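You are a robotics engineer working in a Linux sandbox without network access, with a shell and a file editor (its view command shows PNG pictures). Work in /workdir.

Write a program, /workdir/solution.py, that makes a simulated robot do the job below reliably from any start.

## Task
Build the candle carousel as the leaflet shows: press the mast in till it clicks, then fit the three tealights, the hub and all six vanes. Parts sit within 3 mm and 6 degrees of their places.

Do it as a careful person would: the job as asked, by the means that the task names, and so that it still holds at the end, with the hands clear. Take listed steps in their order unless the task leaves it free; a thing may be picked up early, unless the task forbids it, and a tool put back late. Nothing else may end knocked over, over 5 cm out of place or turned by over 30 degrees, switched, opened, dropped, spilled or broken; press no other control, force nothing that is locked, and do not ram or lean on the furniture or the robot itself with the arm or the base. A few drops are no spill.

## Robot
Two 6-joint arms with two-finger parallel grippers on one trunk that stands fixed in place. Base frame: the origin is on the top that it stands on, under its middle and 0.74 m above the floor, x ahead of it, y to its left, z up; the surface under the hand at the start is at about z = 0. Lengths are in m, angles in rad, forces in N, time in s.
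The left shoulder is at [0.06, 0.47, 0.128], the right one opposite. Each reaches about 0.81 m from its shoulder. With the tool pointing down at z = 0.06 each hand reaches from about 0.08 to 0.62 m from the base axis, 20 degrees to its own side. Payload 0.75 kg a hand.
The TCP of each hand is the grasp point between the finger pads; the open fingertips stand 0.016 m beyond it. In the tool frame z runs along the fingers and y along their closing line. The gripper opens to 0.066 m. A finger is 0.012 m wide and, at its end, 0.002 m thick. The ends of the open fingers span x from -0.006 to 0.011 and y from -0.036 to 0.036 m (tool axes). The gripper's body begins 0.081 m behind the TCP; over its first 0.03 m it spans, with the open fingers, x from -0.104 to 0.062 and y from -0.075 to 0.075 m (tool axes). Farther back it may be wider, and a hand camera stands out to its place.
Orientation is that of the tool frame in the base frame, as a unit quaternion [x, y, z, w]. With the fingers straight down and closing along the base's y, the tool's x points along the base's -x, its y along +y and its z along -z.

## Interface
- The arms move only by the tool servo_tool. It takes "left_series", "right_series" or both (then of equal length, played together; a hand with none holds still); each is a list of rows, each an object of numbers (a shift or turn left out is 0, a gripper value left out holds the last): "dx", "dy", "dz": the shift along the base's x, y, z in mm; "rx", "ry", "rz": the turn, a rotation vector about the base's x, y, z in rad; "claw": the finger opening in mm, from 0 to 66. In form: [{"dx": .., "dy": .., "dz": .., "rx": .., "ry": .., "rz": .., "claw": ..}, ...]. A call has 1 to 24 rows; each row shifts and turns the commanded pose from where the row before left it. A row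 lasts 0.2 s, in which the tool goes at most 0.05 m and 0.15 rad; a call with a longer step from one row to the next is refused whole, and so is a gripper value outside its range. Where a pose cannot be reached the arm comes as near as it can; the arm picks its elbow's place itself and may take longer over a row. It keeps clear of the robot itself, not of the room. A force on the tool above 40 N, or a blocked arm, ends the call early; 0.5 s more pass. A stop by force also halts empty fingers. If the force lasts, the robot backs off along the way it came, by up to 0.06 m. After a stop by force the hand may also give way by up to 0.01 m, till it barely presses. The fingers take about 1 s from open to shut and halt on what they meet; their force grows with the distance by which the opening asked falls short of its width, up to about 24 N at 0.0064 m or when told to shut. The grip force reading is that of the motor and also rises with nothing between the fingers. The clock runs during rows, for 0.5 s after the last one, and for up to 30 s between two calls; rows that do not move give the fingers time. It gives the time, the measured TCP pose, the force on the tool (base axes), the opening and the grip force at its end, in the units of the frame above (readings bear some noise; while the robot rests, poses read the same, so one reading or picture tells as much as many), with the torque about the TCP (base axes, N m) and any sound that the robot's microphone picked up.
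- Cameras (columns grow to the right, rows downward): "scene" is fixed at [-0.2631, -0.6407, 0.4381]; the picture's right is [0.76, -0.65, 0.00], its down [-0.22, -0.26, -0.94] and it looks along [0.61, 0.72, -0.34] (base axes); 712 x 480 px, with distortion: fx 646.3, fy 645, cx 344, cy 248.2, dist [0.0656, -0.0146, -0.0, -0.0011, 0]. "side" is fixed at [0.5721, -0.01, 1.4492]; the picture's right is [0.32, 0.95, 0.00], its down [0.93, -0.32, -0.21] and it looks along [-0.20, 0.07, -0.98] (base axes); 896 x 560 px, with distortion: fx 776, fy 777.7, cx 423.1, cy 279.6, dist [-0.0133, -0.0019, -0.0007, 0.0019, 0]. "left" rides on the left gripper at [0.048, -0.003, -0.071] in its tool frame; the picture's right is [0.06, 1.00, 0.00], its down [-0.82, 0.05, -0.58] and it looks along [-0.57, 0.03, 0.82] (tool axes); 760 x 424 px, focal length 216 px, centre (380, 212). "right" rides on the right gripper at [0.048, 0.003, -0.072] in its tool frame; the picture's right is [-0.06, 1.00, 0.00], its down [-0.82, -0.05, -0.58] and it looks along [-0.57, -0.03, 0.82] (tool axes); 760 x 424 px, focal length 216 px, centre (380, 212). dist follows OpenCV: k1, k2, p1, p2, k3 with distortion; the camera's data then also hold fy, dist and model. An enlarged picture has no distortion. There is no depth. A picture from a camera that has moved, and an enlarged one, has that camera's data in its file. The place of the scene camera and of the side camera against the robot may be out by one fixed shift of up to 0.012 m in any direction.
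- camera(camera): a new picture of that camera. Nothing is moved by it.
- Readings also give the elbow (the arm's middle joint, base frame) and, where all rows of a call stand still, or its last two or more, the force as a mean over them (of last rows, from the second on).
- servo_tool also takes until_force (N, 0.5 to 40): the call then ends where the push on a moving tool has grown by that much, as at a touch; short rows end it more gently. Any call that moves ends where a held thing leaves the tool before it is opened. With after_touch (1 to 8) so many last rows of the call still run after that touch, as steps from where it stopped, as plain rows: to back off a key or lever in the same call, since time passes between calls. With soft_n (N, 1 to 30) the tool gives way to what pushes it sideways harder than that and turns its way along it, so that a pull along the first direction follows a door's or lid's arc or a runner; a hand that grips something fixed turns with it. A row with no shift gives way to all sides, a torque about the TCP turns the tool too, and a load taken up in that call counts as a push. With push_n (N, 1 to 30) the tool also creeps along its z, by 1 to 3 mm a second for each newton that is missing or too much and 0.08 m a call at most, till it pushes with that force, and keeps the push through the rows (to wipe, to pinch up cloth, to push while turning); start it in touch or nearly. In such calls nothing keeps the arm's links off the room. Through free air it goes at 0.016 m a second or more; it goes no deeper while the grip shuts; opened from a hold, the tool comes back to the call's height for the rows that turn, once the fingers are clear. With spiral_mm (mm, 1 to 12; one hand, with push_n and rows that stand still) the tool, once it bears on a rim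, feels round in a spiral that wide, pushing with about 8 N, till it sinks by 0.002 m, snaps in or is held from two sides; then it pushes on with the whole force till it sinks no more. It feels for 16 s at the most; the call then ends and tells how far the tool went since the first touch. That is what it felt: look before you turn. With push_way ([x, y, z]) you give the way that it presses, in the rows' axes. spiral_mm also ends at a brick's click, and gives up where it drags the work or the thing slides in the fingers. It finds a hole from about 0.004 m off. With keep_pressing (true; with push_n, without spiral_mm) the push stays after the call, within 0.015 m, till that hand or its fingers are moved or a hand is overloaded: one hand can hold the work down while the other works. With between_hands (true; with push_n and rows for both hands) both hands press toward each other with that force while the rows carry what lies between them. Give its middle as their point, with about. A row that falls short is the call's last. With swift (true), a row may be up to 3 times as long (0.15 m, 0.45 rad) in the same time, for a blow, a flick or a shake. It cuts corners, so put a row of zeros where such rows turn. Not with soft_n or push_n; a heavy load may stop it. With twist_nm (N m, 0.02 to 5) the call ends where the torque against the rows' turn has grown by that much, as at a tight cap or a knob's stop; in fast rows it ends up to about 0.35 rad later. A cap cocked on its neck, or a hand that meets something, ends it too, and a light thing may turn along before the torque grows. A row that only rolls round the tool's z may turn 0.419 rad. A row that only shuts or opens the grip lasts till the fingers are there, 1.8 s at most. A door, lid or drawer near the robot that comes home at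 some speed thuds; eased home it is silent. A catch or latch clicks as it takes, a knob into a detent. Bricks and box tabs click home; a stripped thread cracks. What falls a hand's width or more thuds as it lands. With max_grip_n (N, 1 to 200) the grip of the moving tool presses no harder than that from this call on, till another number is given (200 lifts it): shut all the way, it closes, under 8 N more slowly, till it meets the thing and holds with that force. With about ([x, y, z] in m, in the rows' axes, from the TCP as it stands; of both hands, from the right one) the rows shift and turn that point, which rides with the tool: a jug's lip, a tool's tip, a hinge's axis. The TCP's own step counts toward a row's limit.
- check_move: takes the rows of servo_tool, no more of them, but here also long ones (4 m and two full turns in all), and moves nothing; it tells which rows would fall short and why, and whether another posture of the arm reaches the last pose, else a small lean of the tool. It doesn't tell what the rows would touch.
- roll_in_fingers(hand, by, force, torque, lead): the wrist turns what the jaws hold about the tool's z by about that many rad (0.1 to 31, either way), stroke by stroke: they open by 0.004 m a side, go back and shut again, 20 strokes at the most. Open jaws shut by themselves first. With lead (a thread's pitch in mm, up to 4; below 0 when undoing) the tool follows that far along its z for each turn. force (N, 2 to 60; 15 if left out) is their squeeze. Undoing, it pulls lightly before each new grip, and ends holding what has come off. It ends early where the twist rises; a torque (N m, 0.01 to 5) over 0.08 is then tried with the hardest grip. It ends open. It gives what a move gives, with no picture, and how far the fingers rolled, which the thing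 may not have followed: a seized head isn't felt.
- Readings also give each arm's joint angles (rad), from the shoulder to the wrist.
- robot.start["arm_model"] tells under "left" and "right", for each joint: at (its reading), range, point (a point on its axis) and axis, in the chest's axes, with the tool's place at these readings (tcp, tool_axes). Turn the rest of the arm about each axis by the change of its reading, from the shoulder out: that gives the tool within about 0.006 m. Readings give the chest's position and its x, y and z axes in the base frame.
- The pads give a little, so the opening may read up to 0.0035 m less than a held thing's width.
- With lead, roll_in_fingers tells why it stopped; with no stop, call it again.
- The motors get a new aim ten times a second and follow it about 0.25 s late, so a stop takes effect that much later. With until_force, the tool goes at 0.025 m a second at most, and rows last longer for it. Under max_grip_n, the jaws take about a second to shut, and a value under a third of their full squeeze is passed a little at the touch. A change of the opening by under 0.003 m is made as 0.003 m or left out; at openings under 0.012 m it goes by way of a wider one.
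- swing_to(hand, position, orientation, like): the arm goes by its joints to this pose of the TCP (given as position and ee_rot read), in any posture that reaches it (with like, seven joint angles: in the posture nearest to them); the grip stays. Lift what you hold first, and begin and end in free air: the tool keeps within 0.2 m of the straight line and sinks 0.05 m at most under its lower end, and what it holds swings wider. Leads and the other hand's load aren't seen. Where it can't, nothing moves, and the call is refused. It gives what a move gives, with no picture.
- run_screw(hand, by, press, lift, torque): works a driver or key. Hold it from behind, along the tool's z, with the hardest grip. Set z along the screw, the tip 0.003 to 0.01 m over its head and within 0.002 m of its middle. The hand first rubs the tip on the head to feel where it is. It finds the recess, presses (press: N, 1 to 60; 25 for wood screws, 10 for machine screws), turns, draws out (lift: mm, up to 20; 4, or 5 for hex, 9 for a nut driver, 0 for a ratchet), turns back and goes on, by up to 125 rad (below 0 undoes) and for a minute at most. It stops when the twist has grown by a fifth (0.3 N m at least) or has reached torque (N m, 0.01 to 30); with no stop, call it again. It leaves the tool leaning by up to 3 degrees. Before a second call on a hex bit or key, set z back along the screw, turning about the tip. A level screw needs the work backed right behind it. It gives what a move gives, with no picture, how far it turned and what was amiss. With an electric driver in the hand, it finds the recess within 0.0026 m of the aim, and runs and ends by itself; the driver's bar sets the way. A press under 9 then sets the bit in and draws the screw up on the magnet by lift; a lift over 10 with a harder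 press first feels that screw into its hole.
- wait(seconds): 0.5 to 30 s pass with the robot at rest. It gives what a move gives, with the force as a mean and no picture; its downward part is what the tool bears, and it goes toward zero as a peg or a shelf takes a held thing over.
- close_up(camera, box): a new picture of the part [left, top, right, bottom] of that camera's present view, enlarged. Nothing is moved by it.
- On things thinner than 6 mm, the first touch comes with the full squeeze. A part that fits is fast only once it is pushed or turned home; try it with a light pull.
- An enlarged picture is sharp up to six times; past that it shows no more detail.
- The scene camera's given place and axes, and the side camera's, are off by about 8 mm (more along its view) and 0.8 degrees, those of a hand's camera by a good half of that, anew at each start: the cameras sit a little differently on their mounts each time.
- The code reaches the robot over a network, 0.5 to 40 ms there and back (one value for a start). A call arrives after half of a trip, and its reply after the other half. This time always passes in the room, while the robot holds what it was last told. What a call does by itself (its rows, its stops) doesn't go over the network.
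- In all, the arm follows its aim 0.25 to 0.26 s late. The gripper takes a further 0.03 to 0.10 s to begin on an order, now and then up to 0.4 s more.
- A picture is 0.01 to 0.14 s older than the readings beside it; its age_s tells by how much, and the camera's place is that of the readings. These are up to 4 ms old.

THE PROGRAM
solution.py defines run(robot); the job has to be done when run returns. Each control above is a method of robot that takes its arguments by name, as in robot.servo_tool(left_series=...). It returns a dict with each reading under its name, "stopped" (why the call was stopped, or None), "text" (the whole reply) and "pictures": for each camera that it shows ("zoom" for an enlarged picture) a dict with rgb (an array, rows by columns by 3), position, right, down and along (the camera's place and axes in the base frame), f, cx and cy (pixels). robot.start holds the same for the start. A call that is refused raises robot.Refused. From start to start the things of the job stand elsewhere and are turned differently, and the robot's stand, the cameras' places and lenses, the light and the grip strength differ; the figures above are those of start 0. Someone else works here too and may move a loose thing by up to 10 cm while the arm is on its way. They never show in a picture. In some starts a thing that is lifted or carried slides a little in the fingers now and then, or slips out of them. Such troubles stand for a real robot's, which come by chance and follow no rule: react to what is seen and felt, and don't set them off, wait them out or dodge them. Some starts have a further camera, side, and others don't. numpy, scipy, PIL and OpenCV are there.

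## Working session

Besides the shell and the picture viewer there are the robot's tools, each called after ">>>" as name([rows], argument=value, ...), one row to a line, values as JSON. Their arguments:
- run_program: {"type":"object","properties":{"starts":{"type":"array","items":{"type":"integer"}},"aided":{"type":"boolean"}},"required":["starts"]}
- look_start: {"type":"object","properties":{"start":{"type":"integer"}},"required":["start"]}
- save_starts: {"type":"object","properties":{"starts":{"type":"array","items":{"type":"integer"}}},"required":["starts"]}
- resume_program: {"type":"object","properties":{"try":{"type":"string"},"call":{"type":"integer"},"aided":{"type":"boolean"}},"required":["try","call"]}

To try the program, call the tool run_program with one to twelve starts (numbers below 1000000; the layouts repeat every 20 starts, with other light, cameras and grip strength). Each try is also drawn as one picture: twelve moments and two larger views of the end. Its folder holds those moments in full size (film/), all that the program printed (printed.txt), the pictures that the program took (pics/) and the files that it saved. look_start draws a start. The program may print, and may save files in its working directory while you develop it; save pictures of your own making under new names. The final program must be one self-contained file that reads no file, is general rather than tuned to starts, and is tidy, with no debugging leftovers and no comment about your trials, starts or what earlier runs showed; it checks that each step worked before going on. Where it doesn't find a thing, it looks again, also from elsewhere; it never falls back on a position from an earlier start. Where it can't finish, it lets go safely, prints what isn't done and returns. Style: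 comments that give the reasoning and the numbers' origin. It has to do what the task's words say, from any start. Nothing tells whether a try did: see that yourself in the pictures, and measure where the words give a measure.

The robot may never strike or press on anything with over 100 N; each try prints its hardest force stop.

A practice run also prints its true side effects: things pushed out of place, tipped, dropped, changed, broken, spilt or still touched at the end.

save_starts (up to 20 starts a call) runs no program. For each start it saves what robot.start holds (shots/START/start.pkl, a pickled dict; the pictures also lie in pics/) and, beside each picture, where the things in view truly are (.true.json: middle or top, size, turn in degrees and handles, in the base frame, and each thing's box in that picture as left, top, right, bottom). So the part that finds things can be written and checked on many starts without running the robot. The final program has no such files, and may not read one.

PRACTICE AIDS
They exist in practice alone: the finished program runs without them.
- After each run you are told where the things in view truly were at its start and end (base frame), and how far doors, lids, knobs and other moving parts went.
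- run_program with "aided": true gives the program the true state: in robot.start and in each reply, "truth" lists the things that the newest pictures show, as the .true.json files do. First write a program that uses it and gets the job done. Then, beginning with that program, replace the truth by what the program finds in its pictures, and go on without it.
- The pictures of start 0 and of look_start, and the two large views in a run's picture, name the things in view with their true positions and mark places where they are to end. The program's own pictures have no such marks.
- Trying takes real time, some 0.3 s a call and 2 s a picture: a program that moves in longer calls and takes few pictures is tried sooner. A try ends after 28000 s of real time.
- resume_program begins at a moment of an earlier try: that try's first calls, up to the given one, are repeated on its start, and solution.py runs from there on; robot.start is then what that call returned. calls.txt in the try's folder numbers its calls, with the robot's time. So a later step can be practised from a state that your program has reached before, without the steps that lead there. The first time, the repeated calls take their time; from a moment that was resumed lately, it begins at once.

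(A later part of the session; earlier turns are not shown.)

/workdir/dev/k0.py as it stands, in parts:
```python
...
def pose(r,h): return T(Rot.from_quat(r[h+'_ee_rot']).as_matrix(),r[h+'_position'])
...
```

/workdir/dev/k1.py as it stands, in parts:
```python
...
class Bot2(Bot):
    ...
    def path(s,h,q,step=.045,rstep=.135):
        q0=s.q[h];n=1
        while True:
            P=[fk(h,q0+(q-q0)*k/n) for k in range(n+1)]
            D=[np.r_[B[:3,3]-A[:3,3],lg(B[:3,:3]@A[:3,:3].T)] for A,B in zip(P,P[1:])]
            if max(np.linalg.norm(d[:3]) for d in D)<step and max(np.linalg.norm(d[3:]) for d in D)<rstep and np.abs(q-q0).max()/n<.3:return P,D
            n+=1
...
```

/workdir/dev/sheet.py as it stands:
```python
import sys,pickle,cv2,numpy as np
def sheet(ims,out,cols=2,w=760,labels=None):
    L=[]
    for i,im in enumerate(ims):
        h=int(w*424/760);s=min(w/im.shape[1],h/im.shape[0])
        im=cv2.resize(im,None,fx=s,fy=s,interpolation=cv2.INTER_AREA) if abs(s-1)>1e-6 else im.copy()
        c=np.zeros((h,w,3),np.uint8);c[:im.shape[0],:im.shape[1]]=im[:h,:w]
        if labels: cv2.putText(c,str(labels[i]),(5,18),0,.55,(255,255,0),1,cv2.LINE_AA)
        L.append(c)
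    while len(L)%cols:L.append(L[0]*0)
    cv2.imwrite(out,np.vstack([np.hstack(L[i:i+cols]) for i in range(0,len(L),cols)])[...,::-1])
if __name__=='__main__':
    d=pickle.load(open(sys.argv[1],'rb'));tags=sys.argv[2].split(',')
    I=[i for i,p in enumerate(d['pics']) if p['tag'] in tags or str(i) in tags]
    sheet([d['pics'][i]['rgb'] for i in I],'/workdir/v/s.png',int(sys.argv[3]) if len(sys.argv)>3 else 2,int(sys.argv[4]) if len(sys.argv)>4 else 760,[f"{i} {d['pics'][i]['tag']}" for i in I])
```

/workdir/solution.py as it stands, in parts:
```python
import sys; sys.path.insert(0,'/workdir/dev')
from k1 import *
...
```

```bash
cd /workdir; ls runs; for d in runs/00[5-7]*; do echo $d; ls $d; cat $d/printed.txt; tail -3 $d/calls.txt; done; ps aux | head -20
```

```text
002_start4
003_start4
004_start4
005_start14
005_start3
005_start6
runs/005_start14
pics
printed.txt
solution.py
Sat Dec 26 13:05:43 2026
left [-0.0004  0.0028 -0.005  -0.0012  0.003   0.0008]
right [-0.0003  0.0015 -0.0014 -0.0002  0.0021 -0.0003]
ODD [('right hand out of reach, approached as far as the arm can', "row 6 (row 6: the arm would meet the robot's body; short by 0.013 m and 0.052 rad)")]
ODD [('left hand out of reach, approached as far as the arm can', "row 8 (row 8: the arm would meet the robot's body; short by 0.034 m and 0.087 rad)")]
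ODD [('left hand out of reach, approached as far as the arm can', 'row 3 (row 3: the arm is stretched; short by 0.016 m and 0.087 rad)')]
ODD [('left hand out of reach, approached as far as the arm can', 'row 1 (row 1: the arm is stretched; short by 0.012 m and 0.035 rad)')]
runs/005_start3
pics
printed.txt
solution.py
Sat Dec 26 13:05:42 2026
left [ 0.0003  0.0009 -0.0007 -0.0007 -0.0002  0.0002]
right [ 0.0005  0.003  -0.002   0.0006  0.0002 -0.0005]
ODD [('right hand out of reach, approached as far as the arm can', "row 9 (row 9: the arm would meet the robot's body; short by 0.012 m and 0.122 rad)")]
runs/005_start6
pics
printed.txt
solution.py
Sat Dec 26 13:05:42 2026
left [ 0.0004  0.0026 -0.0026 -0.0014  0.0003  0.0004]
right [-0.0002  0.002  -0.0012  0.0013 -0.0035 -0.0004]
USER       PID %CPU %MEM    VSZ   RSS TTY      STAT START   TIME COMMAND
root         1  0.2  0.3  64776 12788 ?        S<Ll 12:48   0:59 /process_api --firecracker-init --addr 0.0.0.0:2024 --max-ws-buffer-size 32768 --block-local-connections --log-vsock-port 5002 --control-vsock-port 5001 --listen-vsock-port 2024 --tcp-readiness-only --auth-required
root         2  0.0  0.0      0     0 ?        S    12:48   0:00 [kthreadd]
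root         3  0.0  0.0      0     0 ?        S    12:48   0:00 [pool_workqueue_release]
root         4  0.0  0.0      0     0 ?        I<   12:48   0:00 [kworker/R-rcu_gp]
root         5  0.0  0.0      0     0 ?        I<   12:48   0:00 [kworker/R-sync_wq]
root         6  0.0  0.0      0     0 ?        I<   12:48   0:00 [kworker/R-kvfree_rcu_reclaim]
root         7  0.0  0.0      0     0 ?        I<   12:48   0:00 [kworker/R-slub_flushwq]
root         8  0.0  0.0      0     0 ?        I<   12:48   0:00 [kworker/R-netns]
root         9  0.0  0.0      0     0 ?        I    12:48   0:01 [kworker/0:0-cgroup_pidlist_destroy]
root        10  0.0  0.0      0     0 ?        I<   12:48   0:00 [kworker/0:0H-kblockd]
root        13  0.0  0.0      0     0 ?        I<   12:48   0:00 [kworker/R-mm_percpu_wq]
root        14  0.0  0.0      0     0 ?        S    12:48   0:00 [ksoftirqd/0]
root        15  0.0  0.0      0     0 ?        I    12:48   0:00 [rcu_preempt]
root        16  0.0  0.0      0     0 ?        S    12:48   0:00 [rcu_exp_par_gp_kthread_worker/0]
root        17  0.0  0.0      0     0 ?        S    12:48   0:00 [rcu_exp_gp_kthread_worker]
root        18  0.0  0.0      0     0 ?        S    12:48   0:00 [migration/0]
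root        19  0.0  0.0      0     0 ?        I<   12:48   0:00 [kworker/R-vmap_drain]
root        20  0.0  0.0      0     0 ?        I<   12:48   0:00 [kworker/R-vmap_drain_helpers]
root        21  0.0  0.0      0     0 ?        S    12:48   0:00 [cpuhp/0]tail: cannot open 'runs/005_start14/calls.txt' for reading: No such file or directory
tail: cannot open 'runs/005_start3/calls.txt' for reading: No such file or directory
tail: cannot open 'runs/005_start6/calls.txt' for reading: No such file or directory
```

```bash
cd /workdir
cat > dev/wd.py <<'E'
import threading, os, sys, time, signal, faulthandler
class Timeout(BaseException): pass
def watchdog(sec):
    def h(*a): raise Timeout()
    try:
        signal.signal(signal.SIGALRM,h);signal.alarm(int(sec))
    except Exception as e: print('no alarm',e)
    def kill():
        time.sleep(sec+60);sys.stdout.flush();os._exit(3)
    threading.Thread(target=kill,daemon=True).start()
E
for d in runs/005*; do echo $d $(ls $d/pics/*right.png | wc -l) $(ls $d/pics/*left.png | wc -l); ls -l --time-style=full-iso $d/pics | tail -1; done; cat runs/005_start3/pics/003_right.json runs/005_start3/pics/0[01]?_right.json | head -c 600; ps aux --sort=-%cpu | head -4 | cut -c1-200
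python3 - <<'E'
import json,glob
for i in range(20):
    j=json.load(open(f'/workdir/shots/{i}/pics/000_left.json'));k=json.load(open(f'/workdir/shots/{i}/pics/000_right.json'))
    print(i,j['f'],j['cx'],j['cy'],j.get('dist'),k['f'],k['cx'],k['cy'],k.get('dist'),end=' | ')
E
```

```text
runs/005_start14 33 21
-rw-r--r-- 1 agent agent 500001 1970-01-01 00:00:00.000000000 +0000 133_left.png
runs/005_start3 21 1
-rw-r--r-- 1 agent agent 396601 1970-01-01 00:00:00.000000000 +0000 052_right.png
runs/005_start6 6 1
-rw-r--r-- 1 agent agent 506027 1970-01-01 00:00:00.000000000 +0000 017_right.png
{"position": [0.2889, -0.1031, 0.2944], "right": [0.0539, 0.9984, -0.0139], "down": [0.8225, -0.0365, 0.5677], "along": [0.5663, -0.042, -0.8231], "f": 216.2, "cx": 380.0, "cy": 212.0, "age_s": 0.082}{"position": [0.3821, -0.1002, 0.3147], "right": [-0.8585, -0.5059, 0.0842], "down": [-0.3553, 0.705, 0.6137], "along": [-0.3699, 0.497, -0.785], "f": 216.2, "cx": 380.0, "cy": 212.0, "age_s": 0.088}{"position": [0.2413, -0.0255, 0.1725], "right": [-0.9441, -0.3296, -0.0071], "down": [-0.3074, 0.8721, 0.3808], "along": [-0.1193, 0.3618, -0.9246], "f": 216.2, "cx": 380.0, "cy": 212.0, "age_s": 0.08USER       PID %CPU %MEM    VSZ   RSS TTY      STAT START   TIME COMMAND
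root         1  0.2  0.3  64748 12772 ?        S<Ll 12:48   0:59 /process_api --firecracker-init --addr 0.0.0.0:2024 --max-ws-buffer-size 32768 --block-local-connections --log-vsock-port 5002 --contro
root      1302  0.1  0.0      0     0 ?        I    20:52   0:00 [kdamond.0]
0 216.2 380.0 212.0 None 216.2 380.0 212.0 None | 1 216.2 380.0 212.0 None 216.2 380.0 212.0 None | 2 216.2 380.0 212.0 None 216.2 380.0 212.0 None | 3 216.2 380.0 212.0 None 216.2 380.0 212.0 None | 4 216.2 380.0 212.0 None 216.2 380.0 212.0 None | 5 216.2 380.0 212.0 None 216.2 380.0 212.0 None | 6 216.2 380.0 212.0 None 216.2 380.0 212.0 None | 7 216.2 380.0 212.0 None 216.2 380.0 212.0 None | 8 216.2 380.0 212.0 None 216.2 380.0 212.0 None | 9 216.2 380.0 212.0 None 216.2 380.0 212.0 None | 10 216.2 380.0 212.0 None 216.2 380.0 212.0 None | 11 216.2 380.0 212.0 None 216.2 380.0 212.0 None | 12 216.2 380.0 212.0 None 216.2 380.0 212.0 None | 13 216.2 380.0 212.0 None 216.2 380.0 212.0 None | 14 216.2 380.0 212.0 None 216.2 380.0 212.0 None | 15 216.2 380.0 212.0 None 216.2 380.0 212.0 None | 16 216.2 380.0 212.0 None 216.2 380.0 212.0 None | 17 216.2 380.0 212.0 None 216.2 380.0 212.0 None | 18 216.2 380.0 212.0 None 216.2 380.0 212.0 None | 19 216.2 380.0 212.0 None 216.2 380.0 212.0 None | cat: runs/005_start3/pics/003_right.json: No such file or directory
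```

```bash
cd /workdir; python3 - <<'E'
import sys; sys.path.insert(0,'dev')
from sheet import *
ims=[pickle.load(open(f'shots/{i}/start.pkl','rb'))['pictures']['right']['rgb'] for i in range(20)]
sheet(ims,'v/s.png',4,480,list(range(20)))
E
```

```text
(no output)
```

View /workdir/v/s.png

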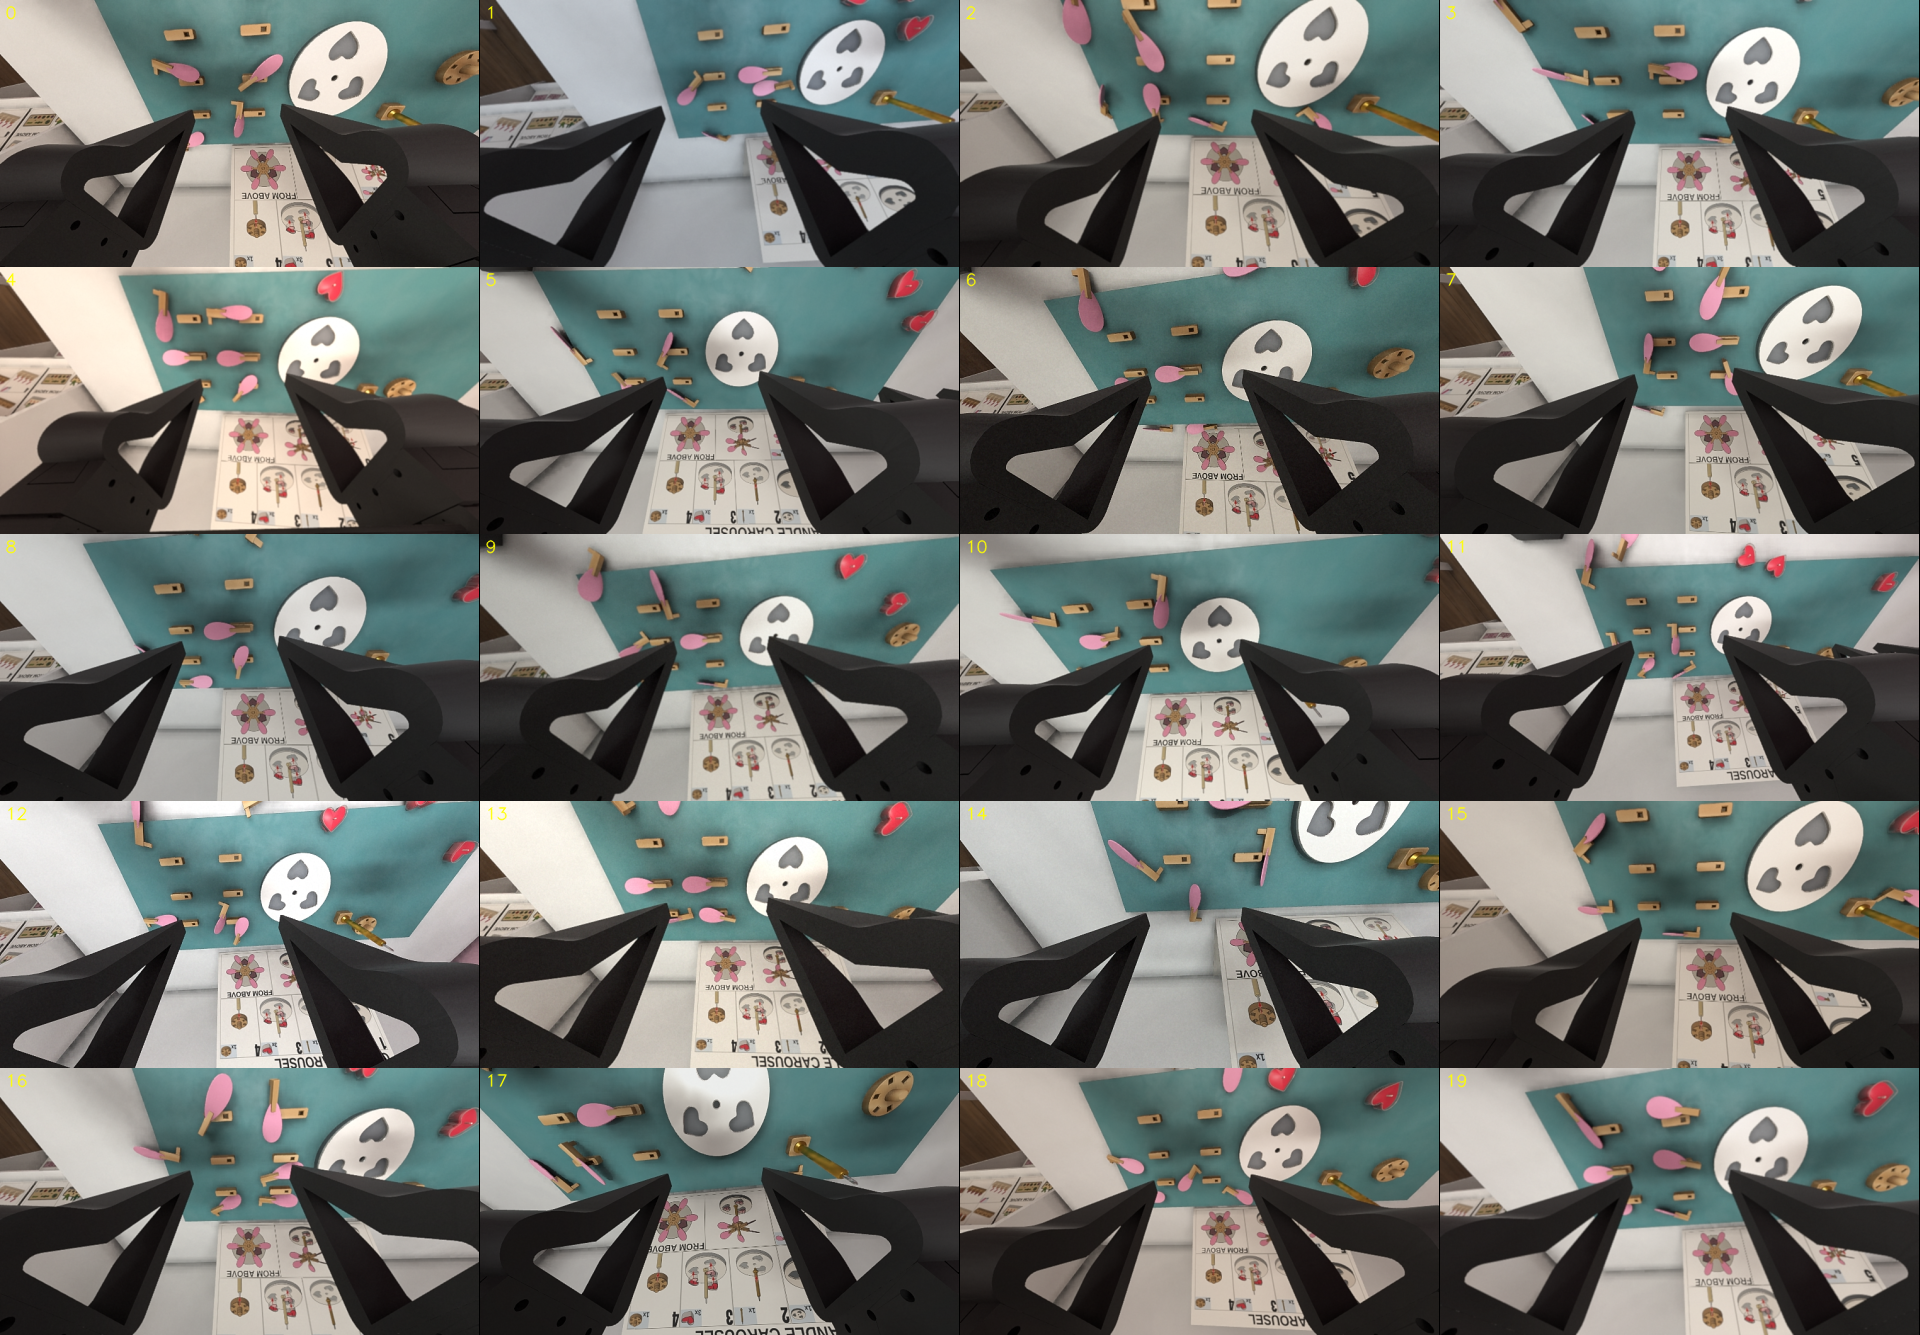

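```bash
mkdir -p /workdir/src; cd /workdir/src; cat > a_geom.py <<'E'
import itertools
import math

import cv2
import numpy as np
from scipy.spatial import ConvexHull

cv2.setNumThreads(1)
MM = 1e-3
DEG = math.pi / 180
X, Y, Z = np.eye(3)


# --------------------------------------------------------------------------
# Rigid motions (4x4 matrices; a_b maps coordinates of frame b into frame a)
# --------------------------------------------------------------------------

def rot(vector):
    return cv2.Rodrigues(np.asarray(vector, float))[0]


def rot_vector(R):
    axis = np.array([R[2, 1] - R[1, 2], R[0, 2] - R[2, 0], R[1, 0] - R[0, 1]]) / 2
    sine, cosine = np.linalg.norm(axis), (np.trace(R) - 1) / 2
    if cosine < -0.999:
        return cv2.Rodrigues(np.ascontiguousarray(R))[0].ravel()
    return axis * (math.atan2(sine, cosine) / sine) if sine > 1e-9 else axis


def frame(R=None, p=(0, 0, 0)):
    M = np.eye(4)
    if R is not None:
        M[:3, :3] = R
    M[:3, 3] = p
    return M


def shift(x=0.0, y=0.0, z=0.0):
    return frame(None, (x, y, z))


def turn(axis, angle):
    return frame(rot(np.asarray(axis) * angle))


def inverse(M):
    return frame(M[:3, :3].T, -M[:3, :3].T @ M[:3, 3])


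def apply(M, points):
    return np.asarray(points) @ M[:3, :3].T + M[:3, 3]


def unit(v):
    return v / np.maximum(np.linalg.norm(v, axis=-1, keepdims=True), 1e-12)


def difference(A, B):
    """Shift and rotation vector, both in world axes, that take pose A to pose B."""
    return np.r_[B[:3, 3] - A[:3, 3], rot_vector(B[:3, :3] @ A[:3, :3].T)]


def moved(M, step):
    """The inverse of difference(): M shifted, and turned about its own origin."""
    return frame(rot(step[3:]) @ M[:3, :3], M[:3, 3] + step[:3])


def apart(A, B):
    d = difference(A, B)
    return np.linalg.norm(d[:3]), np.linalg.norm(d[3:])


def swing(a, b):
    """The smallest rotation that takes direction a to direction b."""
    axis = np.cross(a, b)
    if np.linalg.norm(axis) < 1e-9 and np.dot(a, b) < 0:
        return rot(math.pi * unit(np.cross(a, [0.36, 0.48, 0.8])))
    return rot(unit(axis) * math.atan2(np.linalg.norm(axis), np.dot(a, b)))


def tilt(M):
    return math.acos(np.clip(M[2, 2], -1, 1))


def yaw(M):
    return math.atan2(M[1, 0], M[0, 0])


def level(M):
    return frame(swing(M[:3, 2], Z) @ M[:3, :3], M[:3, 3])


def orthonormal(M):
    u, _, vt = np.linalg.svd(M[:3, :3])
    return frame(u @ vt, M[:3, 3])


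def stack_dot(a, b):
    return np.einsum("...i,...i->...", a, b)


# --------------------------------------------------------------------------
# Shapes: unions of convex solids. One model serves to fit pictures, to work
# out what hides what, and to check clearances.
# --------------------------------------------------------------------------

class Solid:
    """The convex hull of some points (in mm), with its face planes and edges."""

    def __init__(self, points, colour=None, outline=True):
        points = np.asarray(points, float) * MM
        hull = ConvexHull(points)
        self.colour = colour
        self.corners = points[hull.vertices]
        _, first = np.unique(np.round(hull.equations * [1, 1, 1, 100], 4) + 0.0, axis=0, return_index=True)
        self.normals, self.offsets = hull.equations[first, :3], hull.equations[first, 3]
        self.centre = (self.corners.min(0) + self.corners.max(0)) / 2
        self.radius = np.linalg.norm(self.corners - self.centre, axis=1).max()
        self.triangles = points[hull.simplices]
        self.triangle_normals = hull.equations[:, :3]
        self.edges = []
        for face, others in enumerate(hull.neighbors if outline else ()):
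            for k, other in enumerate(others):
                n1, n2 = hull.equations[face, :3], hull.equations[other, :3]
                if other > face and n1 @ n2 < 0.9995:
                    a, b = points[np.delete(hull.simplices[face], k)]
                    # Only folds sharper than 60 degrees show reliably as a step in shade.
                    self.edges.append((a, b, n1, n2, n1 @ n2 < 0.5, colour, None))


def ring(radius, sides=32):
    angles = np.arange(sides) * 2 * math.pi / sides
    return radius * np.c_[np.cos(angles), np.sin(angles)]


def rectangle(x0, x1, y0, y1):
    return np.array([[x0, y0], [x1, y0], [x1, y1], [x0, y1]], float)


def at_height(outline, z):
    return np.c_[outline, np.full(len(outline), float(z))]


def prism(outline, z0, z1):
    return np.vstack([at_height(outline, z0), at_height(outline, z1)])


def box(x0, x1, y0, y1, z0, z1):
    return prism(rectangle(x0, x1, y0, y1), z0, z1)


def lathe(profile, sides=32):
    return np.vstack([at_height(ring(r, sides), z) for r, z in profile])


def turned(outline, angle):
    c, s = math.cos(angle), math.sin(angle)
    return np.asarray(outline) @ np.array([[c, s], [-s, c]])


def grown(outline, by):
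    """A counter-clockwise outline with every side moved outward."""
    along = unit(np.roll(outline, -1, 0) - outline)
    out = np.c_[along[:, 1], -along[:, 0]]
    before = np.roll(out, 1, 0)
    return outline + by * (out + before) / np.maximum(1 + stack_dot(out, before), 0.3)[:, None]


def hole_edges(outline, top, chamfer, colour):
    """The edges of a chamfered hole in a level face (mm).

    The chamfer is lit like the face, so what shows is its lower edge, or its
    upper edge where the chamfer itself is turned away from the camera.
    """
    lower = at_height(outline, top - chamfer) * MM
    upper = at_height(grown(outline, chamfer), top) * MM
    edges = []
    for i in range(len(outline)):
        j = (i + 1) % len(outline)
        inward = np.cross(Z, unit(lower[j] - lower[i]))
        slope = unit(inward + Z)
        edges.append((lower[i], lower[j], slope, inward, True, colour, top * MM))
        edges.append((upper[i], upper[j], Z, slope, False, colour, top * MM))
    return edges


class Shape:
    """A rigid thing, with points strewn along its edges and over its skin."""

    def __init__(self, solids, spacing, edges=(), round_about_z=False):
        self.solids = solids
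        self.round_about_z = round_about_z
        self.corners = np.vstack([s.corners for s in solids])
        self.centre = (self.corners.min(0) + self.corners.max(0)) / 2
        self.radius = np.linalg.norm(self.corners - self.centre, axis=1).max()
        rows = []
        for a, b, n1, n2, fold, colour, face_z in [e for s in solids for e in s.edges] + list(edges):
            count = max(1, round(np.linalg.norm(b - a) / (spacing * MM)))
            along, out = unit(b - a), unit(n1 + n2)
            for t in (np.arange(count) + 0.5) / count:
                p = a + t * (b - a)
                probe = p + 0.3 * MM * out if face_z is None else np.r_[p[:2], face_z + 0.2 * MM]
                rows.append(np.r_[p, along, n1, n2, probe, fold, colour, face_z is not None])
        rows = np.array(rows).reshape(-1, 18)
        rows = rows[self.distance(rows[:, 12:15]) > 0]
        self.points, self.along, self.normal1, self.normal2, self.probes = (rows[:, i:i + 3] for i in range(0, 15, 3))
        self.fold, self.colour, self.in_hole = rows[:, 15] > 0, rows[:, 16].astype(int), rows[:, 17] > 0

    def distance(self, points):
        """Signed distance of points from the shape; near corners it errs on the short side."""
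        return np.min([(points @ s.normals.T + s.offsets).max(-1) for s in self.solids], axis=0)

    def skin(self, spacing):
        """Points about `spacing` mm apart all over the surface, with their normals and colours."""
        rng = np.random.default_rng(0)
        rows = []
        for s in self.solids:
            a, b, c = s.triangles.transpose(1, 0, 2)
            area = np.linalg.norm(np.cross(b - a, c - a), axis=1) / 2
            pick = rng.choice(len(area), int(8 * area.sum() / (spacing * MM) ** 2) + 8, p=area / area.sum())
            points = np.einsum("nk,nkj->nj", rng.dirichlet((1, 1, 1), len(pick)), s.triangles[pick])
            rows.append(np.c_[points, s.triangle_normals[pick], np.full(len(pick), s.colour or 0)])
        rows = np.vstack(rows)
        rows = rows[self.distance(rows[:, :3] + 0.1 * MM * rows[:, 3:6]) > 0]
        cells = np.c_[np.floor(rows[:, :3] / (spacing * MM)), np.round(rows[:, 3:6] * 0.8)]
        rows = rows[np.unique(cells, axis=0, return_index=True)[1]]
        return rows[:, :3], rows[:, 3:6], rows[:, 6].astype(int)

    def hides(self, eye, points):
        """Which points are hidden from the eye (both in this shape's frame)."""
        hidden = np.zeros(len(points), bool)
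        rays = points - eye
        square = np.maximum(stack_dot(rays, rays), 1e-12)
        for s in self.solids:
            to_centre = s.centre - eye
            t = np.clip(rays @ to_centre / square, 0, 1)
            miss = t * t * square - 2 * t * (rays @ to_centre) + to_centre @ to_centre
            near = np.flatnonzero((miss < s.radius ** 2) & ~hidden)
            if len(near):
                slope = rays[near] @ s.normals.T
                slope[np.abs(slope) < 1e-12] = 1e-12
                t = -(s.normals @ eye + s.offsets) / slope
                enter = np.where(slope < 0, t, 0).max(1)
                leave = np.where(slope > 0, t, 1).min(1)
                hidden[near] = np.maximum(enter, 0) < np.minimum(leave, 1)
        return hidden
E
cd /workdir; cat > dev/ld.py <<'E'
import json,glob,cv2,numpy as np,re
def loadpic(f):
    j=json.load(open(f[:-4]+'.json'));j['rgb']=cv2.imread(f)[...,::-1].copy()
    for k in('position','right','down','along'):j[k]=np.array(j[k])
    j['file']=f;return j
E
python3 - <<'E'
import sys; sys.path.insert(0,'dev')
from sheet import *;from ld import *
fs=sorted(glob.glob('runs/005_start14/pics/*right.png'))[1:25:2]
sheet([loadpic(f)['rgb'] for f in fs],'v/s.png',3,600,[f[-13:] for f in fs])
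# chromaticity plots
import pickle
H=[]
for i in (0,1,4,6,8,14,15,17):
    im=pickle.load(open(f'shots/{i}/start.pkl','rb'))['pictures']['right']['rgb'][:200].astype(float)
    im=cv2.GaussianBlur(im,(0,0),.7)+8
    a=np.log(im[...,0]/im[...,1]).ravel();b=np.log(im[...,2]/im[...,1]).ravel()
    img=np.zeros((300,400,3),np.uint8)
    for g in np.arange(-1,1.6,.25):
        img[:,int((g+1)*150)]=60
    for g in np.arange(-1.25,.7,.25): img[int((.6-g)*150)]=60
    img[:,150]=120;img[90]=120
    m=im.reshape(-1,3).max(1)>55
    img[np.clip(((.6-b)*150).astype(int),0,299)[m],np.clip(((a+1)*150).astype(int),0,399)[m]]=(im.reshape(-1,3)[m]-8)
    H.append(img)
cv2.imwrite('v/a.png',np.vstack([np.hstack(H[:4]),np.hstack(H[4:])])[...,::-1])
E
```

```text
(no output)
```

View /workdir/v/a.png

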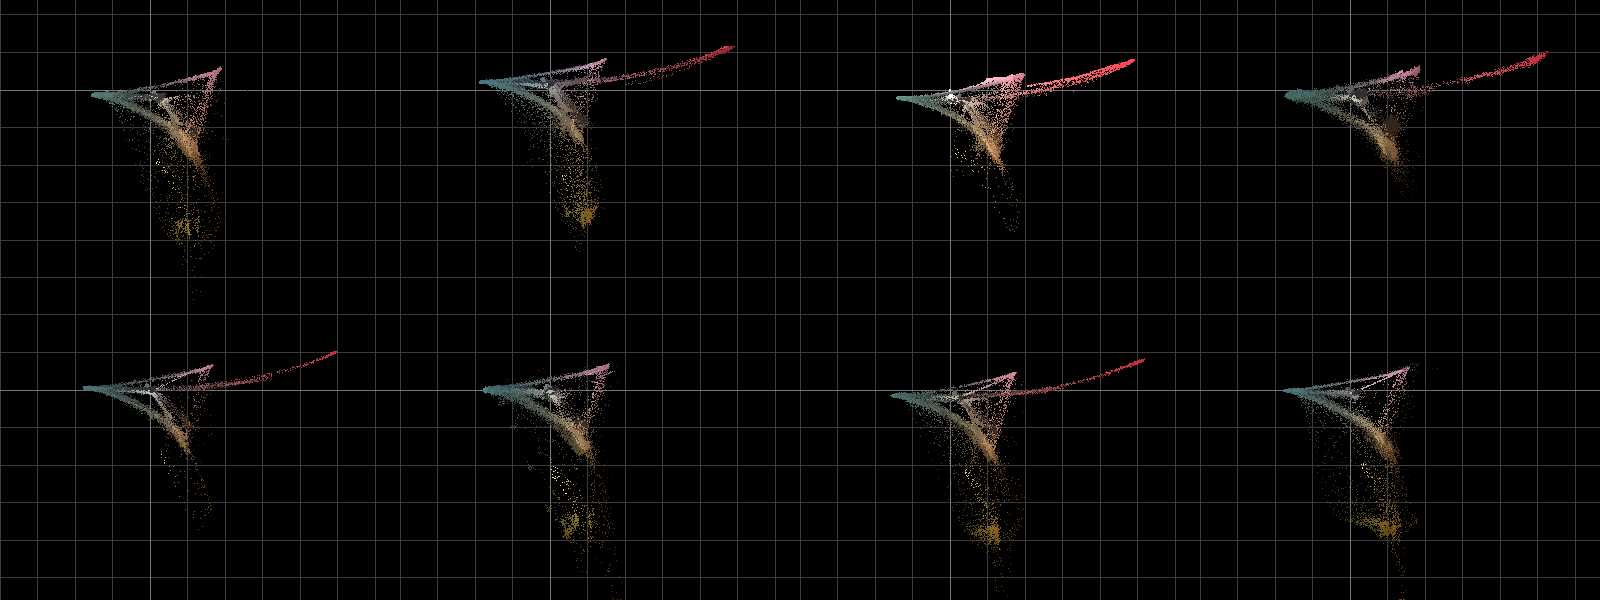

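```bash
cd /workdir/src; cat > c_vision.py <<'E'
# --------------------------------------------------------------------------
# Pictures: colours, and fitting shapes to the edges that a picture shows
# --------------------------------------------------------------------------

def ramp(value, low, high):
    return np.clip((value - low) / (high - low), 0, 1)


def chroma(rgb):
    """log(R/G) and log(B/G), which hardly change with brightness; +8 tames the grain in shadows."""
    logs = np.log(rgb + np.float32(8))
    return logs[..., 0] - logs[..., 1], logs[..., 2] - logs[..., 1]


def likeness(colour, rgb, cast):
    """How much pixels look like a material, from 0 to 1.

    In chroma() the board lies at (-0.33, 0), petals near (0.42, 0.15), wood
    near (0.27, -0.38), brass near (0.23, -0.9) and wax near (1.2, 0.27).
    """
    a, b = chroma(rgb)
    a, b = a - cast[0], b - cast[1]
    bright = np.maximum(np.maximum(rgb[..., 0], rgb[..., 1]), rgb[..., 2])
    if colour == TEAL:
        return ramp(-a, 0.10, 0.20) * ramp(-np.abs(b), -0.3, -0.2) * ramp(bright, 20, 35)
    if colour == PINK:
        return ramp(a, 0.05, 0.16) * ramp(b - 0.12 * a, 0.0, 0.045) * ramp(-a, -0.9, -0.7) * ramp(bright, 25, 45)
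    if colour == WOOD:
        return ramp(-b, 0.13, 0.24) * ramp(a, -0.03, 0.08) * ramp(bright, 25, 45)
    if colour == BRASS:
        return ramp(-b, 0.4, 0.6)
    if colour == RED:
        return ramp(a, 0.55, 0.85) * ramp(b, -0.2, -0.05)
    grey = ramp(-np.hypot(a, b), -0.24, -0.14)
    if colour == BLACK:
        return ramp(-np.hypot(a, b), -0.35, -0.22) * ramp(-bright, -105, -75) * ramp(a, -0.2, -0.1)
    return grey * ramp(bright, 50, 90) if colour == WHITE else grey


def colour_cast(rgb):
    """The camera's colour cast, from how the board departs from its usual colour."""
    pixels = rgb[::3, ::3].reshape(-1, 3).astype(np.float32)
    a, b = chroma(pixels)
    teal = (a < -0.17) & (np.abs(b) < 0.25) & (pixels[:, 1] > 60)
    return (np.median(a[teal]) + 0.33, np.median(b[teal])) if teal.sum() > 300 else None


class Thing:
    def __init__(self, name, shape, pose):
        self.name, self.shape, self.pose = name, shape, pose


class View:
    """A picture, with the pose of its camera (x right, y down, z along the view)."""

    def __init__(self, picture, pose, cast):
        self.rgb = np.ascontiguousarray(picture["rgb"], np.uint8)
        self.f, self.middle = float(picture["f"]), np.array([picture["cx"], picture["cy"]], float) - 0.5
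        self.size = np.array(self.rgb.shape[1::-1])
        self.pose, self.cast = pose, cast
        self.blockers = []      # the robot's own parts, where they stood when this was taken
        self.masks = {}
        self._smooth = None

    @property
    def smooth(self):
        if self._smooth is None:
            self._smooth = cv2.GaussianBlur(self.rgb, (0, 0), 0.6)
        return self._smooth

    def project(self, points):
        local = (np.asarray(points) - self.pose[:3, 3]) @ self.pose[:3, :3]
        depth = local[..., 2]
        return self.f * local[..., :2] / np.maximum(depth, 1e-4)[..., None] + self.middle, depth

    def inside(self, pixels, depth, margin=2):
        return (depth > 0.01) & np.all((pixels > margin) & (pixels < self.size - 1 - margin), axis=-1)

    def rays(self, pixels):
        flat = (np.asarray(pixels, float) - self.middle) / self.f
        return unit(np.concatenate([flat, np.ones(flat.shape[:-1] + (1,))], -1) @ self.pose[:3, :3].T)

    def on_plane(self, pixels, z):
        rays = self.rays(pixels)
        return self.pose[:3, 3] + rays * ((z - self.pose[2, 3]) / np.minimum(rays[..., 2], -1e-3))[..., None]

    def mask(self, colour):
        if colour not in self.masks:
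            like = likeness(colour, self.smooth.astype(np.float32), self.cast)
            self.masks[colour] = (like * 255).astype(np.uint8)
        return self.masks[colour]

    def sample(self, pixels):
        grid = np.asarray(pixels, np.float32)
        return cv2.remap(self.smooth, grid[..., 0], grid[..., 1], cv2.INTER_LINEAR,
                         borderMode=cv2.BORDER_REPLICATE).astype(np.float32)

    def unhidden(self, points, things):
        """Which world points no thing hides."""
        eye = self.pose[:3, 3]
        seen = np.ones(len(points), bool)
        if not len(points):
            return seen
        rays = points - eye
        square = stack_dot(rays, rays)
        for thing in list(things) + self.blockers:
            centre = apply(thing.pose, thing.shape.centre) - eye
            t = np.clip(rays @ centre / square, 0, 1)
            near = seen & (t * t * square - 2 * t * (rays @ centre) + centre @ centre < thing.shape.radius ** 2)
            if near.any():
                back = inverse(thing.pose)
                seen[near] = ~thing.shape.hides(apply(back, eye), apply(back, points[near]))
        return seen

    def forget(self):
        """Free the memory that can be worked out again."""
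        self.masks, self._smooth = {}, None


def visible_edges(view, thing, others, limit=450):
    """Edge points of a thing that should show: world points, pixels, outward picture normals, ..."""
    shape, R = thing.shape, thing.pose[:3, :3]
    to_eye = unit(apply(inverse(thing.pose), view.pose[:3, 3]) - shape.points)
    face1, face2 = stack_dot(to_eye, shape.normal1), stack_dot(to_eye, shape.normal2)
    outline = face1 * face2 < 0
    # A fold counts only where both faces show some width.
    index = np.flatnonzero(outline | (shape.fold & (np.minimum(face1, face2) > 0.2)))
    points = apply(thing.pose, shape.points[index])
    pixels, depth = view.project(points)
    keep = view.inside(pixels, depth)
    keep[keep] = view.unhidden(apply(thing.pose, shape.probes[index[keep]]), [thing] + list(others))
    keep = np.flatnonzero(keep)
    if len(keep) > limit:
        keep = keep[np.linspace(0, len(keep) - 1, limit).astype(int)]
    index, points, pixels, depth = index[keep], points[keep], pixels[keep], depth[keep]
    along = view.project(points + 0.1 * MM * shape.along[index] @ R.T)[0] - pixels
    normals = unit(np.c_[along[:, 1], -along[:, 0]])
    out = view.project(points + 0.1 * MM * (shape.normal1[index] + shape.normal2[index]) @ R.T)[0] - pixels
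    normals *= np.where(stack_dot(normals, out) < 0, -1, 1)[:, None]
    return points, pixels, normals, depth, index, outline[index]


def match_edges(view, thing, others, reach):
    """Look across every visible model edge, up to `reach` (m), for the real one."""
    points, pixels, normals, depth, index, outline = visible_edges(view, thing, others)
    if len(points) < 3:
        return None
    shape = thing.shape
    span = np.clip(reach * view.f / depth, 2.0, 60.0)
    steps = np.arange(-int(span.max()) - 4, int(span.max()) + 5)
    across = pixels[:, None] + steps[None, :, None] * normals[:, None]
    sideways = np.c_[-normals[:, 1], normals[:, 0]][:, None]
    rgb = (view.sample(across - sideways) + view.sample(across) + view.sample(across + sideways)) / 3
    step = np.linalg.norm(rgb[:, 2:] - rgb[:, :-2], axis=2) / 2
    like = np.empty(rgb.shape[:2], np.float32)
    colours = shape.colour[index]
    for colour in np.unique(colours):
        like[colours == colour] = likeness(colour, rgb[colours == colour], view.cast)
    # Columns from here on stand for steps[3:-3].
    before, here, after = step[:, 1:-3], step[:, 2:-2], step[:, 3:-1]
    inner, outer = (like[:, :-6] + like[:, 1:-5]) / 2, (like[:, 5:-1] + like[:, 6:]) / 2
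    brightness = rgb.sum(2)
    darker = brightness[:, 5:-1] < brightness[:, 1:-5]
    plausible = np.where(outline[:, None], (0.04 + inner) * (1.25 - outer), 0.3 * inner * outer)
    plausible = np.where(shape.in_hole[index, None], inner * darker, plausible)
    # The fingers' own outline is no edge of anything behind them.
    if BLACK not in colours:
        black = likeness(BLACK, rgb, view.cast) * ramp(-brightness, -170, -120)
        plausible *= np.where(shape.in_hole[index, None], 1, 1 - 0.9 * black[:, 6:])
    strength = here / (here + 5) * plausible * (here >= before) * (here > after) * (here > 1.5)
    offsets = steps[3:-3]
    nearness = np.exp(-(offsets / span[:, None]) ** 2) * (np.abs(offsets) <= span[:, None])
    rows, best = np.arange(len(points)), np.argmax(strength * nearness, axis=1)
    b, h, a = before[rows, best], here[rows, best], after[rows, best]
    offset = offsets[best] + np.clip((a - b) / (2 * np.maximum(2 * h - a - b, 1e-3)), -0.5, 0.5)
    weight = np.clip(strength[rows, best] * 1.5, 0, 1) * (nearness[rows, best] > 0)
    return dict(view=view, thing=thing, local=shape.points[index], normals=normals, weight=weight, span=span,
                goal=stack_dot(normals, pixels) + offset, outline=outline, colours=colours, depth=depth)


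def edge_rows(match, pivot):
    """Misfit (px) of matched edges, and its change with a small motion of the thing about a pivot."""
    view, normals = match["view"], match["normals"]
    points = apply(match["thing"].pose, match["local"])
    pixels, depth = view.project(points)
    flat = (pixels - view.middle) / view.f
    slope = np.c_[normals, -stack_dot(normals, flat)] @ view.pose[:3, :3].T * (view.f / depth)[:, None]
    return match["goal"] - stack_dot(normals, pixels), np.c_[slope, np.cross(points - pivot, slope)]


class Fit:
    """The outcome of a fit: the share of edge points found, how many should show, and the certainty."""

    def __init__(self, share=0.0, count=0, information=None, matches=()):
        self.share, self.count, self.matches = share, count, matches
        self.information = np.zeros((6, 6)) if information is None else information

    def doubt(self):
        """Standard deviation of the place (m) and the turn (rad), in their worst directions."""
        spread = np.linalg.inv(self.information + np.diag([1e2] * 3 + [1.0] * 3))
        return tuple(math.sqrt(np.linalg.eigvalsh(spread[s, s])[-1]) for s in (slice(0, 3), slice(3, 6)))


def prior(place, angle):
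    """Information matrix of a belief with these standard deviations (one number, or one per axis)."""
    return np.diag(1 / np.r_[np.broadcast_to(place, 3), np.broadcast_to(angle, 3)] ** 2)


def fit_edges(pairs, movers, scene, reaches, belief, expected=None):
    """Move `movers` (things, or views) as one body till the (view, thing) pairs agree.

    `reaches` are the search widths (mm) of the rounds. `belief` is the
    information that the first mover has the `expected` pose (or its present one).
    """
    lead = movers[0]
    expected = lead.pose.copy() if expected is None else expected
    sign = -1 if isinstance(lead, View) else 1
    matches, information = [], np.zeros((6, 6))
    for reach in reaches:
        matches = [match_edges(view, thing, [t for t in scene if t is not thing], reach * MM) for view, thing in pairs]
        matches = [m for m in matches if m]
        if not matches:
            return Fit()
        for narrowing in (1.0, 0.7, 0.5):
            information, pull = np.zeros((6, 6)), np.zeros(6)
            for m in matches:
                misfit, jacobian = edge_rows(m, lead.pose[:3, 3])
                width = np.maximum(m["span"] * narrowing, 1.3)
                # An edge is good to about a third of a pixel and 0.15 mm of model, and
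                # neighbouring points err alike, so that about six of them count as one.
                variance = 6 * (0.35 ** 2 + (0.15 * MM * m["view"].f / m["depth"]) ** 2)
                weight = m["weight"] * np.clip(1 - (misfit / width) ** 2, 0, 1) ** 2 / variance
                information += jacobian.T @ (jacobian * weight[:, None])
                pull += sign * jacobian.T @ (weight * misfit)
            step = np.linalg.solve(information + belief, pull + belief @ difference(lead.pose, expected))
            motion = moved(lead.pose, step) @ inverse(lead.pose)
            for mover in movers:
                mover.pose = motion @ mover.pose
    found = count = 0
    for m in matches:
        tolerance = np.maximum(1.0, 0.45 * MM * m["view"].f / m["depth"])
        m["good"] = (np.abs(edge_rows(m, lead.pose[:3, 3])[0]) < tolerance) & (m["weight"] > 0.1)
        found, count = found + m["good"][m["outline"]].sum(), count + m["outline"].sum()
    return Fit(found / max(count, 1), count, information, matches)
E
cat > ../dev/dv.py <<'E'
"""dev helpers: load src modules in one namespace, draw overlays"""
import sys,glob,pickle,time
sys.path.insert(0,'/workdir/dev')
from ld import *
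from sheet import sheet
def load(ns,names):
    for n in names:
        f=glob.glob(f'/workdir/src/{n}_*.py')[0];exec(compile(open(f).read(),f,'exec'),ns)
np.set_printoptions(precision=3,suppress=True,linewidth=180)
def campose(p):
    M=np.eye(4);M[:3,:3]=np.c_[p['right'],p['down'],p['along']];u,_,vt=np.linalg.svd(M[:3,:3]);M[:3,:3]=u@vt;M[:3,3]=p['position'];return M
def overlay(ns,view,things,scene=None,k=1,col=(255,255,0)):
    im=cv2.resize(view.rgb,None,fx=k,fy=k,interpolation=cv2.INTER_CUBIC) if k!=1 else view.rgb.copy()
    for t in things:
        P,px,n,d,i,o=ns['visible_edges'](view,t,[s for s in (scene or things) if s is not t],3000)
        for (u,v),oo in zip(px,o):
            cv2.circle(im,(int(((u+.5)*k-.5)*16),int(((v+.5)*k-.5)*16)),9,col if oo else (0,255,0),-1,cv2.LINE_AA,4)
    return im
def rectify(view,M,x0,x1,y0,y1,res):
    """plane z=0 of frame M, mm; picture right=+x, up=+y"""
    xs=np.arange(x0,x1,res);ys=np.arange(y1,y0,-res);G=np.stack(np.meshgrid(xs,ys),-1)*1e-3
    P=G@M[:3,:2].T+M[:3,3];px,d=view.project(P);px=px.astype(np.float32);px[d<0]=-9
    return cv2.remap(view.rgb,px[...,0],px[...,1],cv2.INTER_CUBIC)
def grid(im,x0,y1,res,step,lab=2):
    im=im.copy();H,W=im.shape[:2];o=im.copy()
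    for x in np.arange(np.ceil(x0/step)*step,x0+W*res,step):
        u=int(round((x-x0)/res));cv2.line(o,(u,0),(u,H),(0,0,255),1)
        if round(x/step)%lab==0:cv2.putText(im,f'{x:g}',(u+1,10),0,.36,(255,255,0),1);cv2.putText(o,f'{x:g}',(u+1,10),0,.36,(255,255,0),1)
    for y in np.arange(np.floor(y1/step)*step,y1-H*res,-step):
        v=int(round((y1-y)/res));cv2.line(o,(0,v),(W,v),(0,0,255),1)
        if round(y/step)%lab==0:cv2.putText(im,f'{y:g}',(1,v-1),0,.36,(255,255,0),1);cv2.putText(o,f'{y:g}',(1,v-1),0,.36,(255,255,0),1)
    return cv2.addWeighted(im,.7,o,.3,0)
E
cd ..; cat > dev/t1.py <<'E'
from dv import *
G=globals();load(G,'a')
TEAL,PINK,WOOD,BRASS,RED,WHITE,BLACK,GREY=range(1,9)
load(G,'c')
def topedges(outline,z,col):
    o=at_height(outline,z)*MM;return [(o[i-1],o[i],Z,np.cross(unit(o[i]-o[i-1]),Z),True,col,None) for i in range(len(o))]
board=Thing('board',Shape([Solid(box(-160,160,-400,400,8.9,9),TEAL,False)],5,[(a,b,n1,-n1+n2*1e-3,f,c,z) for a,b,n1,n2,f,c,z in topedges(rectangle(-160,160,-400,400),9,TEAL)]),shift(.323,-.07,0))
base=Thing('base',Shape([Solid(lathe([(82,9),(82,29)],48),WHITE)],2),shift(.313,-.07,0))
sc=[board,base]
out=[];V=[]
for f in sorted(glob.glob('runs/005_start14/pics/*right.png'))[1:]:
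    p=loadpic(f);v=View(p,campose(p),colour_cast(p['rgb']));M0=v.pose.copy()
    r=fit_edges([(v,t) for t in sc],[v],sc,(30,30,20,10,5,3,2,2),prior(.01,.05))
    print(f[-13:],round(r.share,2),r.count,difference(M0,v.pose)*[1e3,1e3,1e3,57.3,57.3,57.3],np.array(r.doubt())*[1e3,57.3])
    out.append(overlay(G,v,sc));V.append((v,r.share))
sheet(out[:12],'v/s.png',3,640)
pickle.dump([(v.pose,s) for v,s in V],open('v/p.pkl','wb'))
E
python3 dev/t1.py
```

```text
007_right.png 0.77 168 [ 5.343 -3.382  2.833  2.924  3.157  1.649] [2.087 0.298]
010_right.png 0.76 178 [ 2.28  -1.996 -0.119  0.65   3.982  0.434] [0.857 0.153]
012_right.png 0.59 172 [2.943 6.181 2.448 1.338 2.026 1.872] [8.622 1.543]
015_right.png 0.73 313 [ 6.736 -5.971 -1.795 -1.945  3.228 -0.357] [0.485 0.079]
017_right.png 0.77 303 [ 6.462 -6.069 -2.19  -1.864  3.368 -0.287] [0.494 0.078]
019_right.png 0.8 393 [ 7.596 -7.369 -0.886  0.246  3.943  1.663] [0.445 0.098]
022_right.png 0.83 123 [ 3.369 -2.979 -0.89   2.071  3.202  0.99 ] [3.604 0.674]
024_right.png 0.66 160 [ 5.427 -2.751  0.847  1.729  2.879  1.086] [1.577 0.278]
027_right.png 0.53 147 [-2.715 -4.563 -0.805  1.19   3.528  0.144] [82.268 13.767]
029_right.png 0.56 147 [-2.875 -4.416 -0.555  1.433  3.379  0.298] [95.119 16.389]
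031_right.png 0.85 492 [ 6.744 -6.343 -1.364 -1.892  3.708  1.259] [0.65  0.104]
034_right.png 0.71 162 [ 5.408 -0.482  3.492  2.891  3.063  1.198] [1.881 0.324]
036_right.png 0.71 435 [11.621 -5.881 -1.465  0.224  2.14   1.173] [0.544 0.099]
039_right.png 0.88 245 [ 4.576 -2.51   3.673  2.064  3.556  2.24 ] [1.156 0.183]
041_right.png 0.82 242 [ 4.324 -6.177  0.648  2.239  3.168  2.616] [2.315 0.299]
044_right.png 0.84 505 [ 1.611 -7.058 -4.059  0.92   3.253  0.909] [0.429 0.074]
046_right.png 0.74 293 [ 0.808 -8.281 -2.053  0.8    3.982  0.264] [0.45 0.08]
048_right.png 0.38 447 [ 4.407 -6.415 22.149 -1.116  4.066 -0.396] [2.586 0.304]
051_right.png 0.77 473 [ 5.541 -9.366 -1.308  1.125  4.559  1.904] [0.965 0.141]
053_right.png 0.83 509 [ 5.091 -8.232 -2.059  1.05   4.384  2.081] [0.981 0.138]
055_right.png 0.83 449 [ 5.217 -8.212 -5.309 -0.15   2.517  1.12 ] [0.551 0.119]
058_right.png 0.94 296 [ 5.249 -7.644  2.903  1.317  2.206  3.24 ] [0.706 0.122]
060_right.png 0.9 202 [ 19.947  -4.199 -19.211   7.359  -1.609   5.132] [4.897 0.678]
064_right.png 0.75 368 [  5.323 -10.147  -1.347   0.655   4.729   1.055] [0.741 0.13 ]
066_right.png 0.76 359 [  5.423 -10.381  -1.22    0.371   4.761   0.947] [0.482 0.087]
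069_right.png 0.84 464 [ 3.253 -4.493  5.852  2.32   3.256  1.424] [0.336 0.074]
071_right.png 0.77 452 [ 2.991 -6.518 -0.948  0.88   2.788  1.807] [0.353 0.082]
074_right.png 0.63 486 [ 4.737 -0.566  6.69   3.176  1.682  1.27 ] [0.53 0.09]
076_right.png 0.68 496 [ 5.403 -4.57   5.48   1.6    3.861  2.114] [0.45  0.083]
078_right.png 0.69 457 [ 5.304 -4.632  5.203  1.448  4.043  1.891] [0.357 0.071]
080_right.png 0.82 430 [ 6.514 -4.46   7.144  2.603  1.809  2.29 ] [0.664 0.146]
083_right.png 0.74 271 [ 1.777 -8.655 -1.291 -0.342  4.39  -0.09 ] [0.632 0.116]
```

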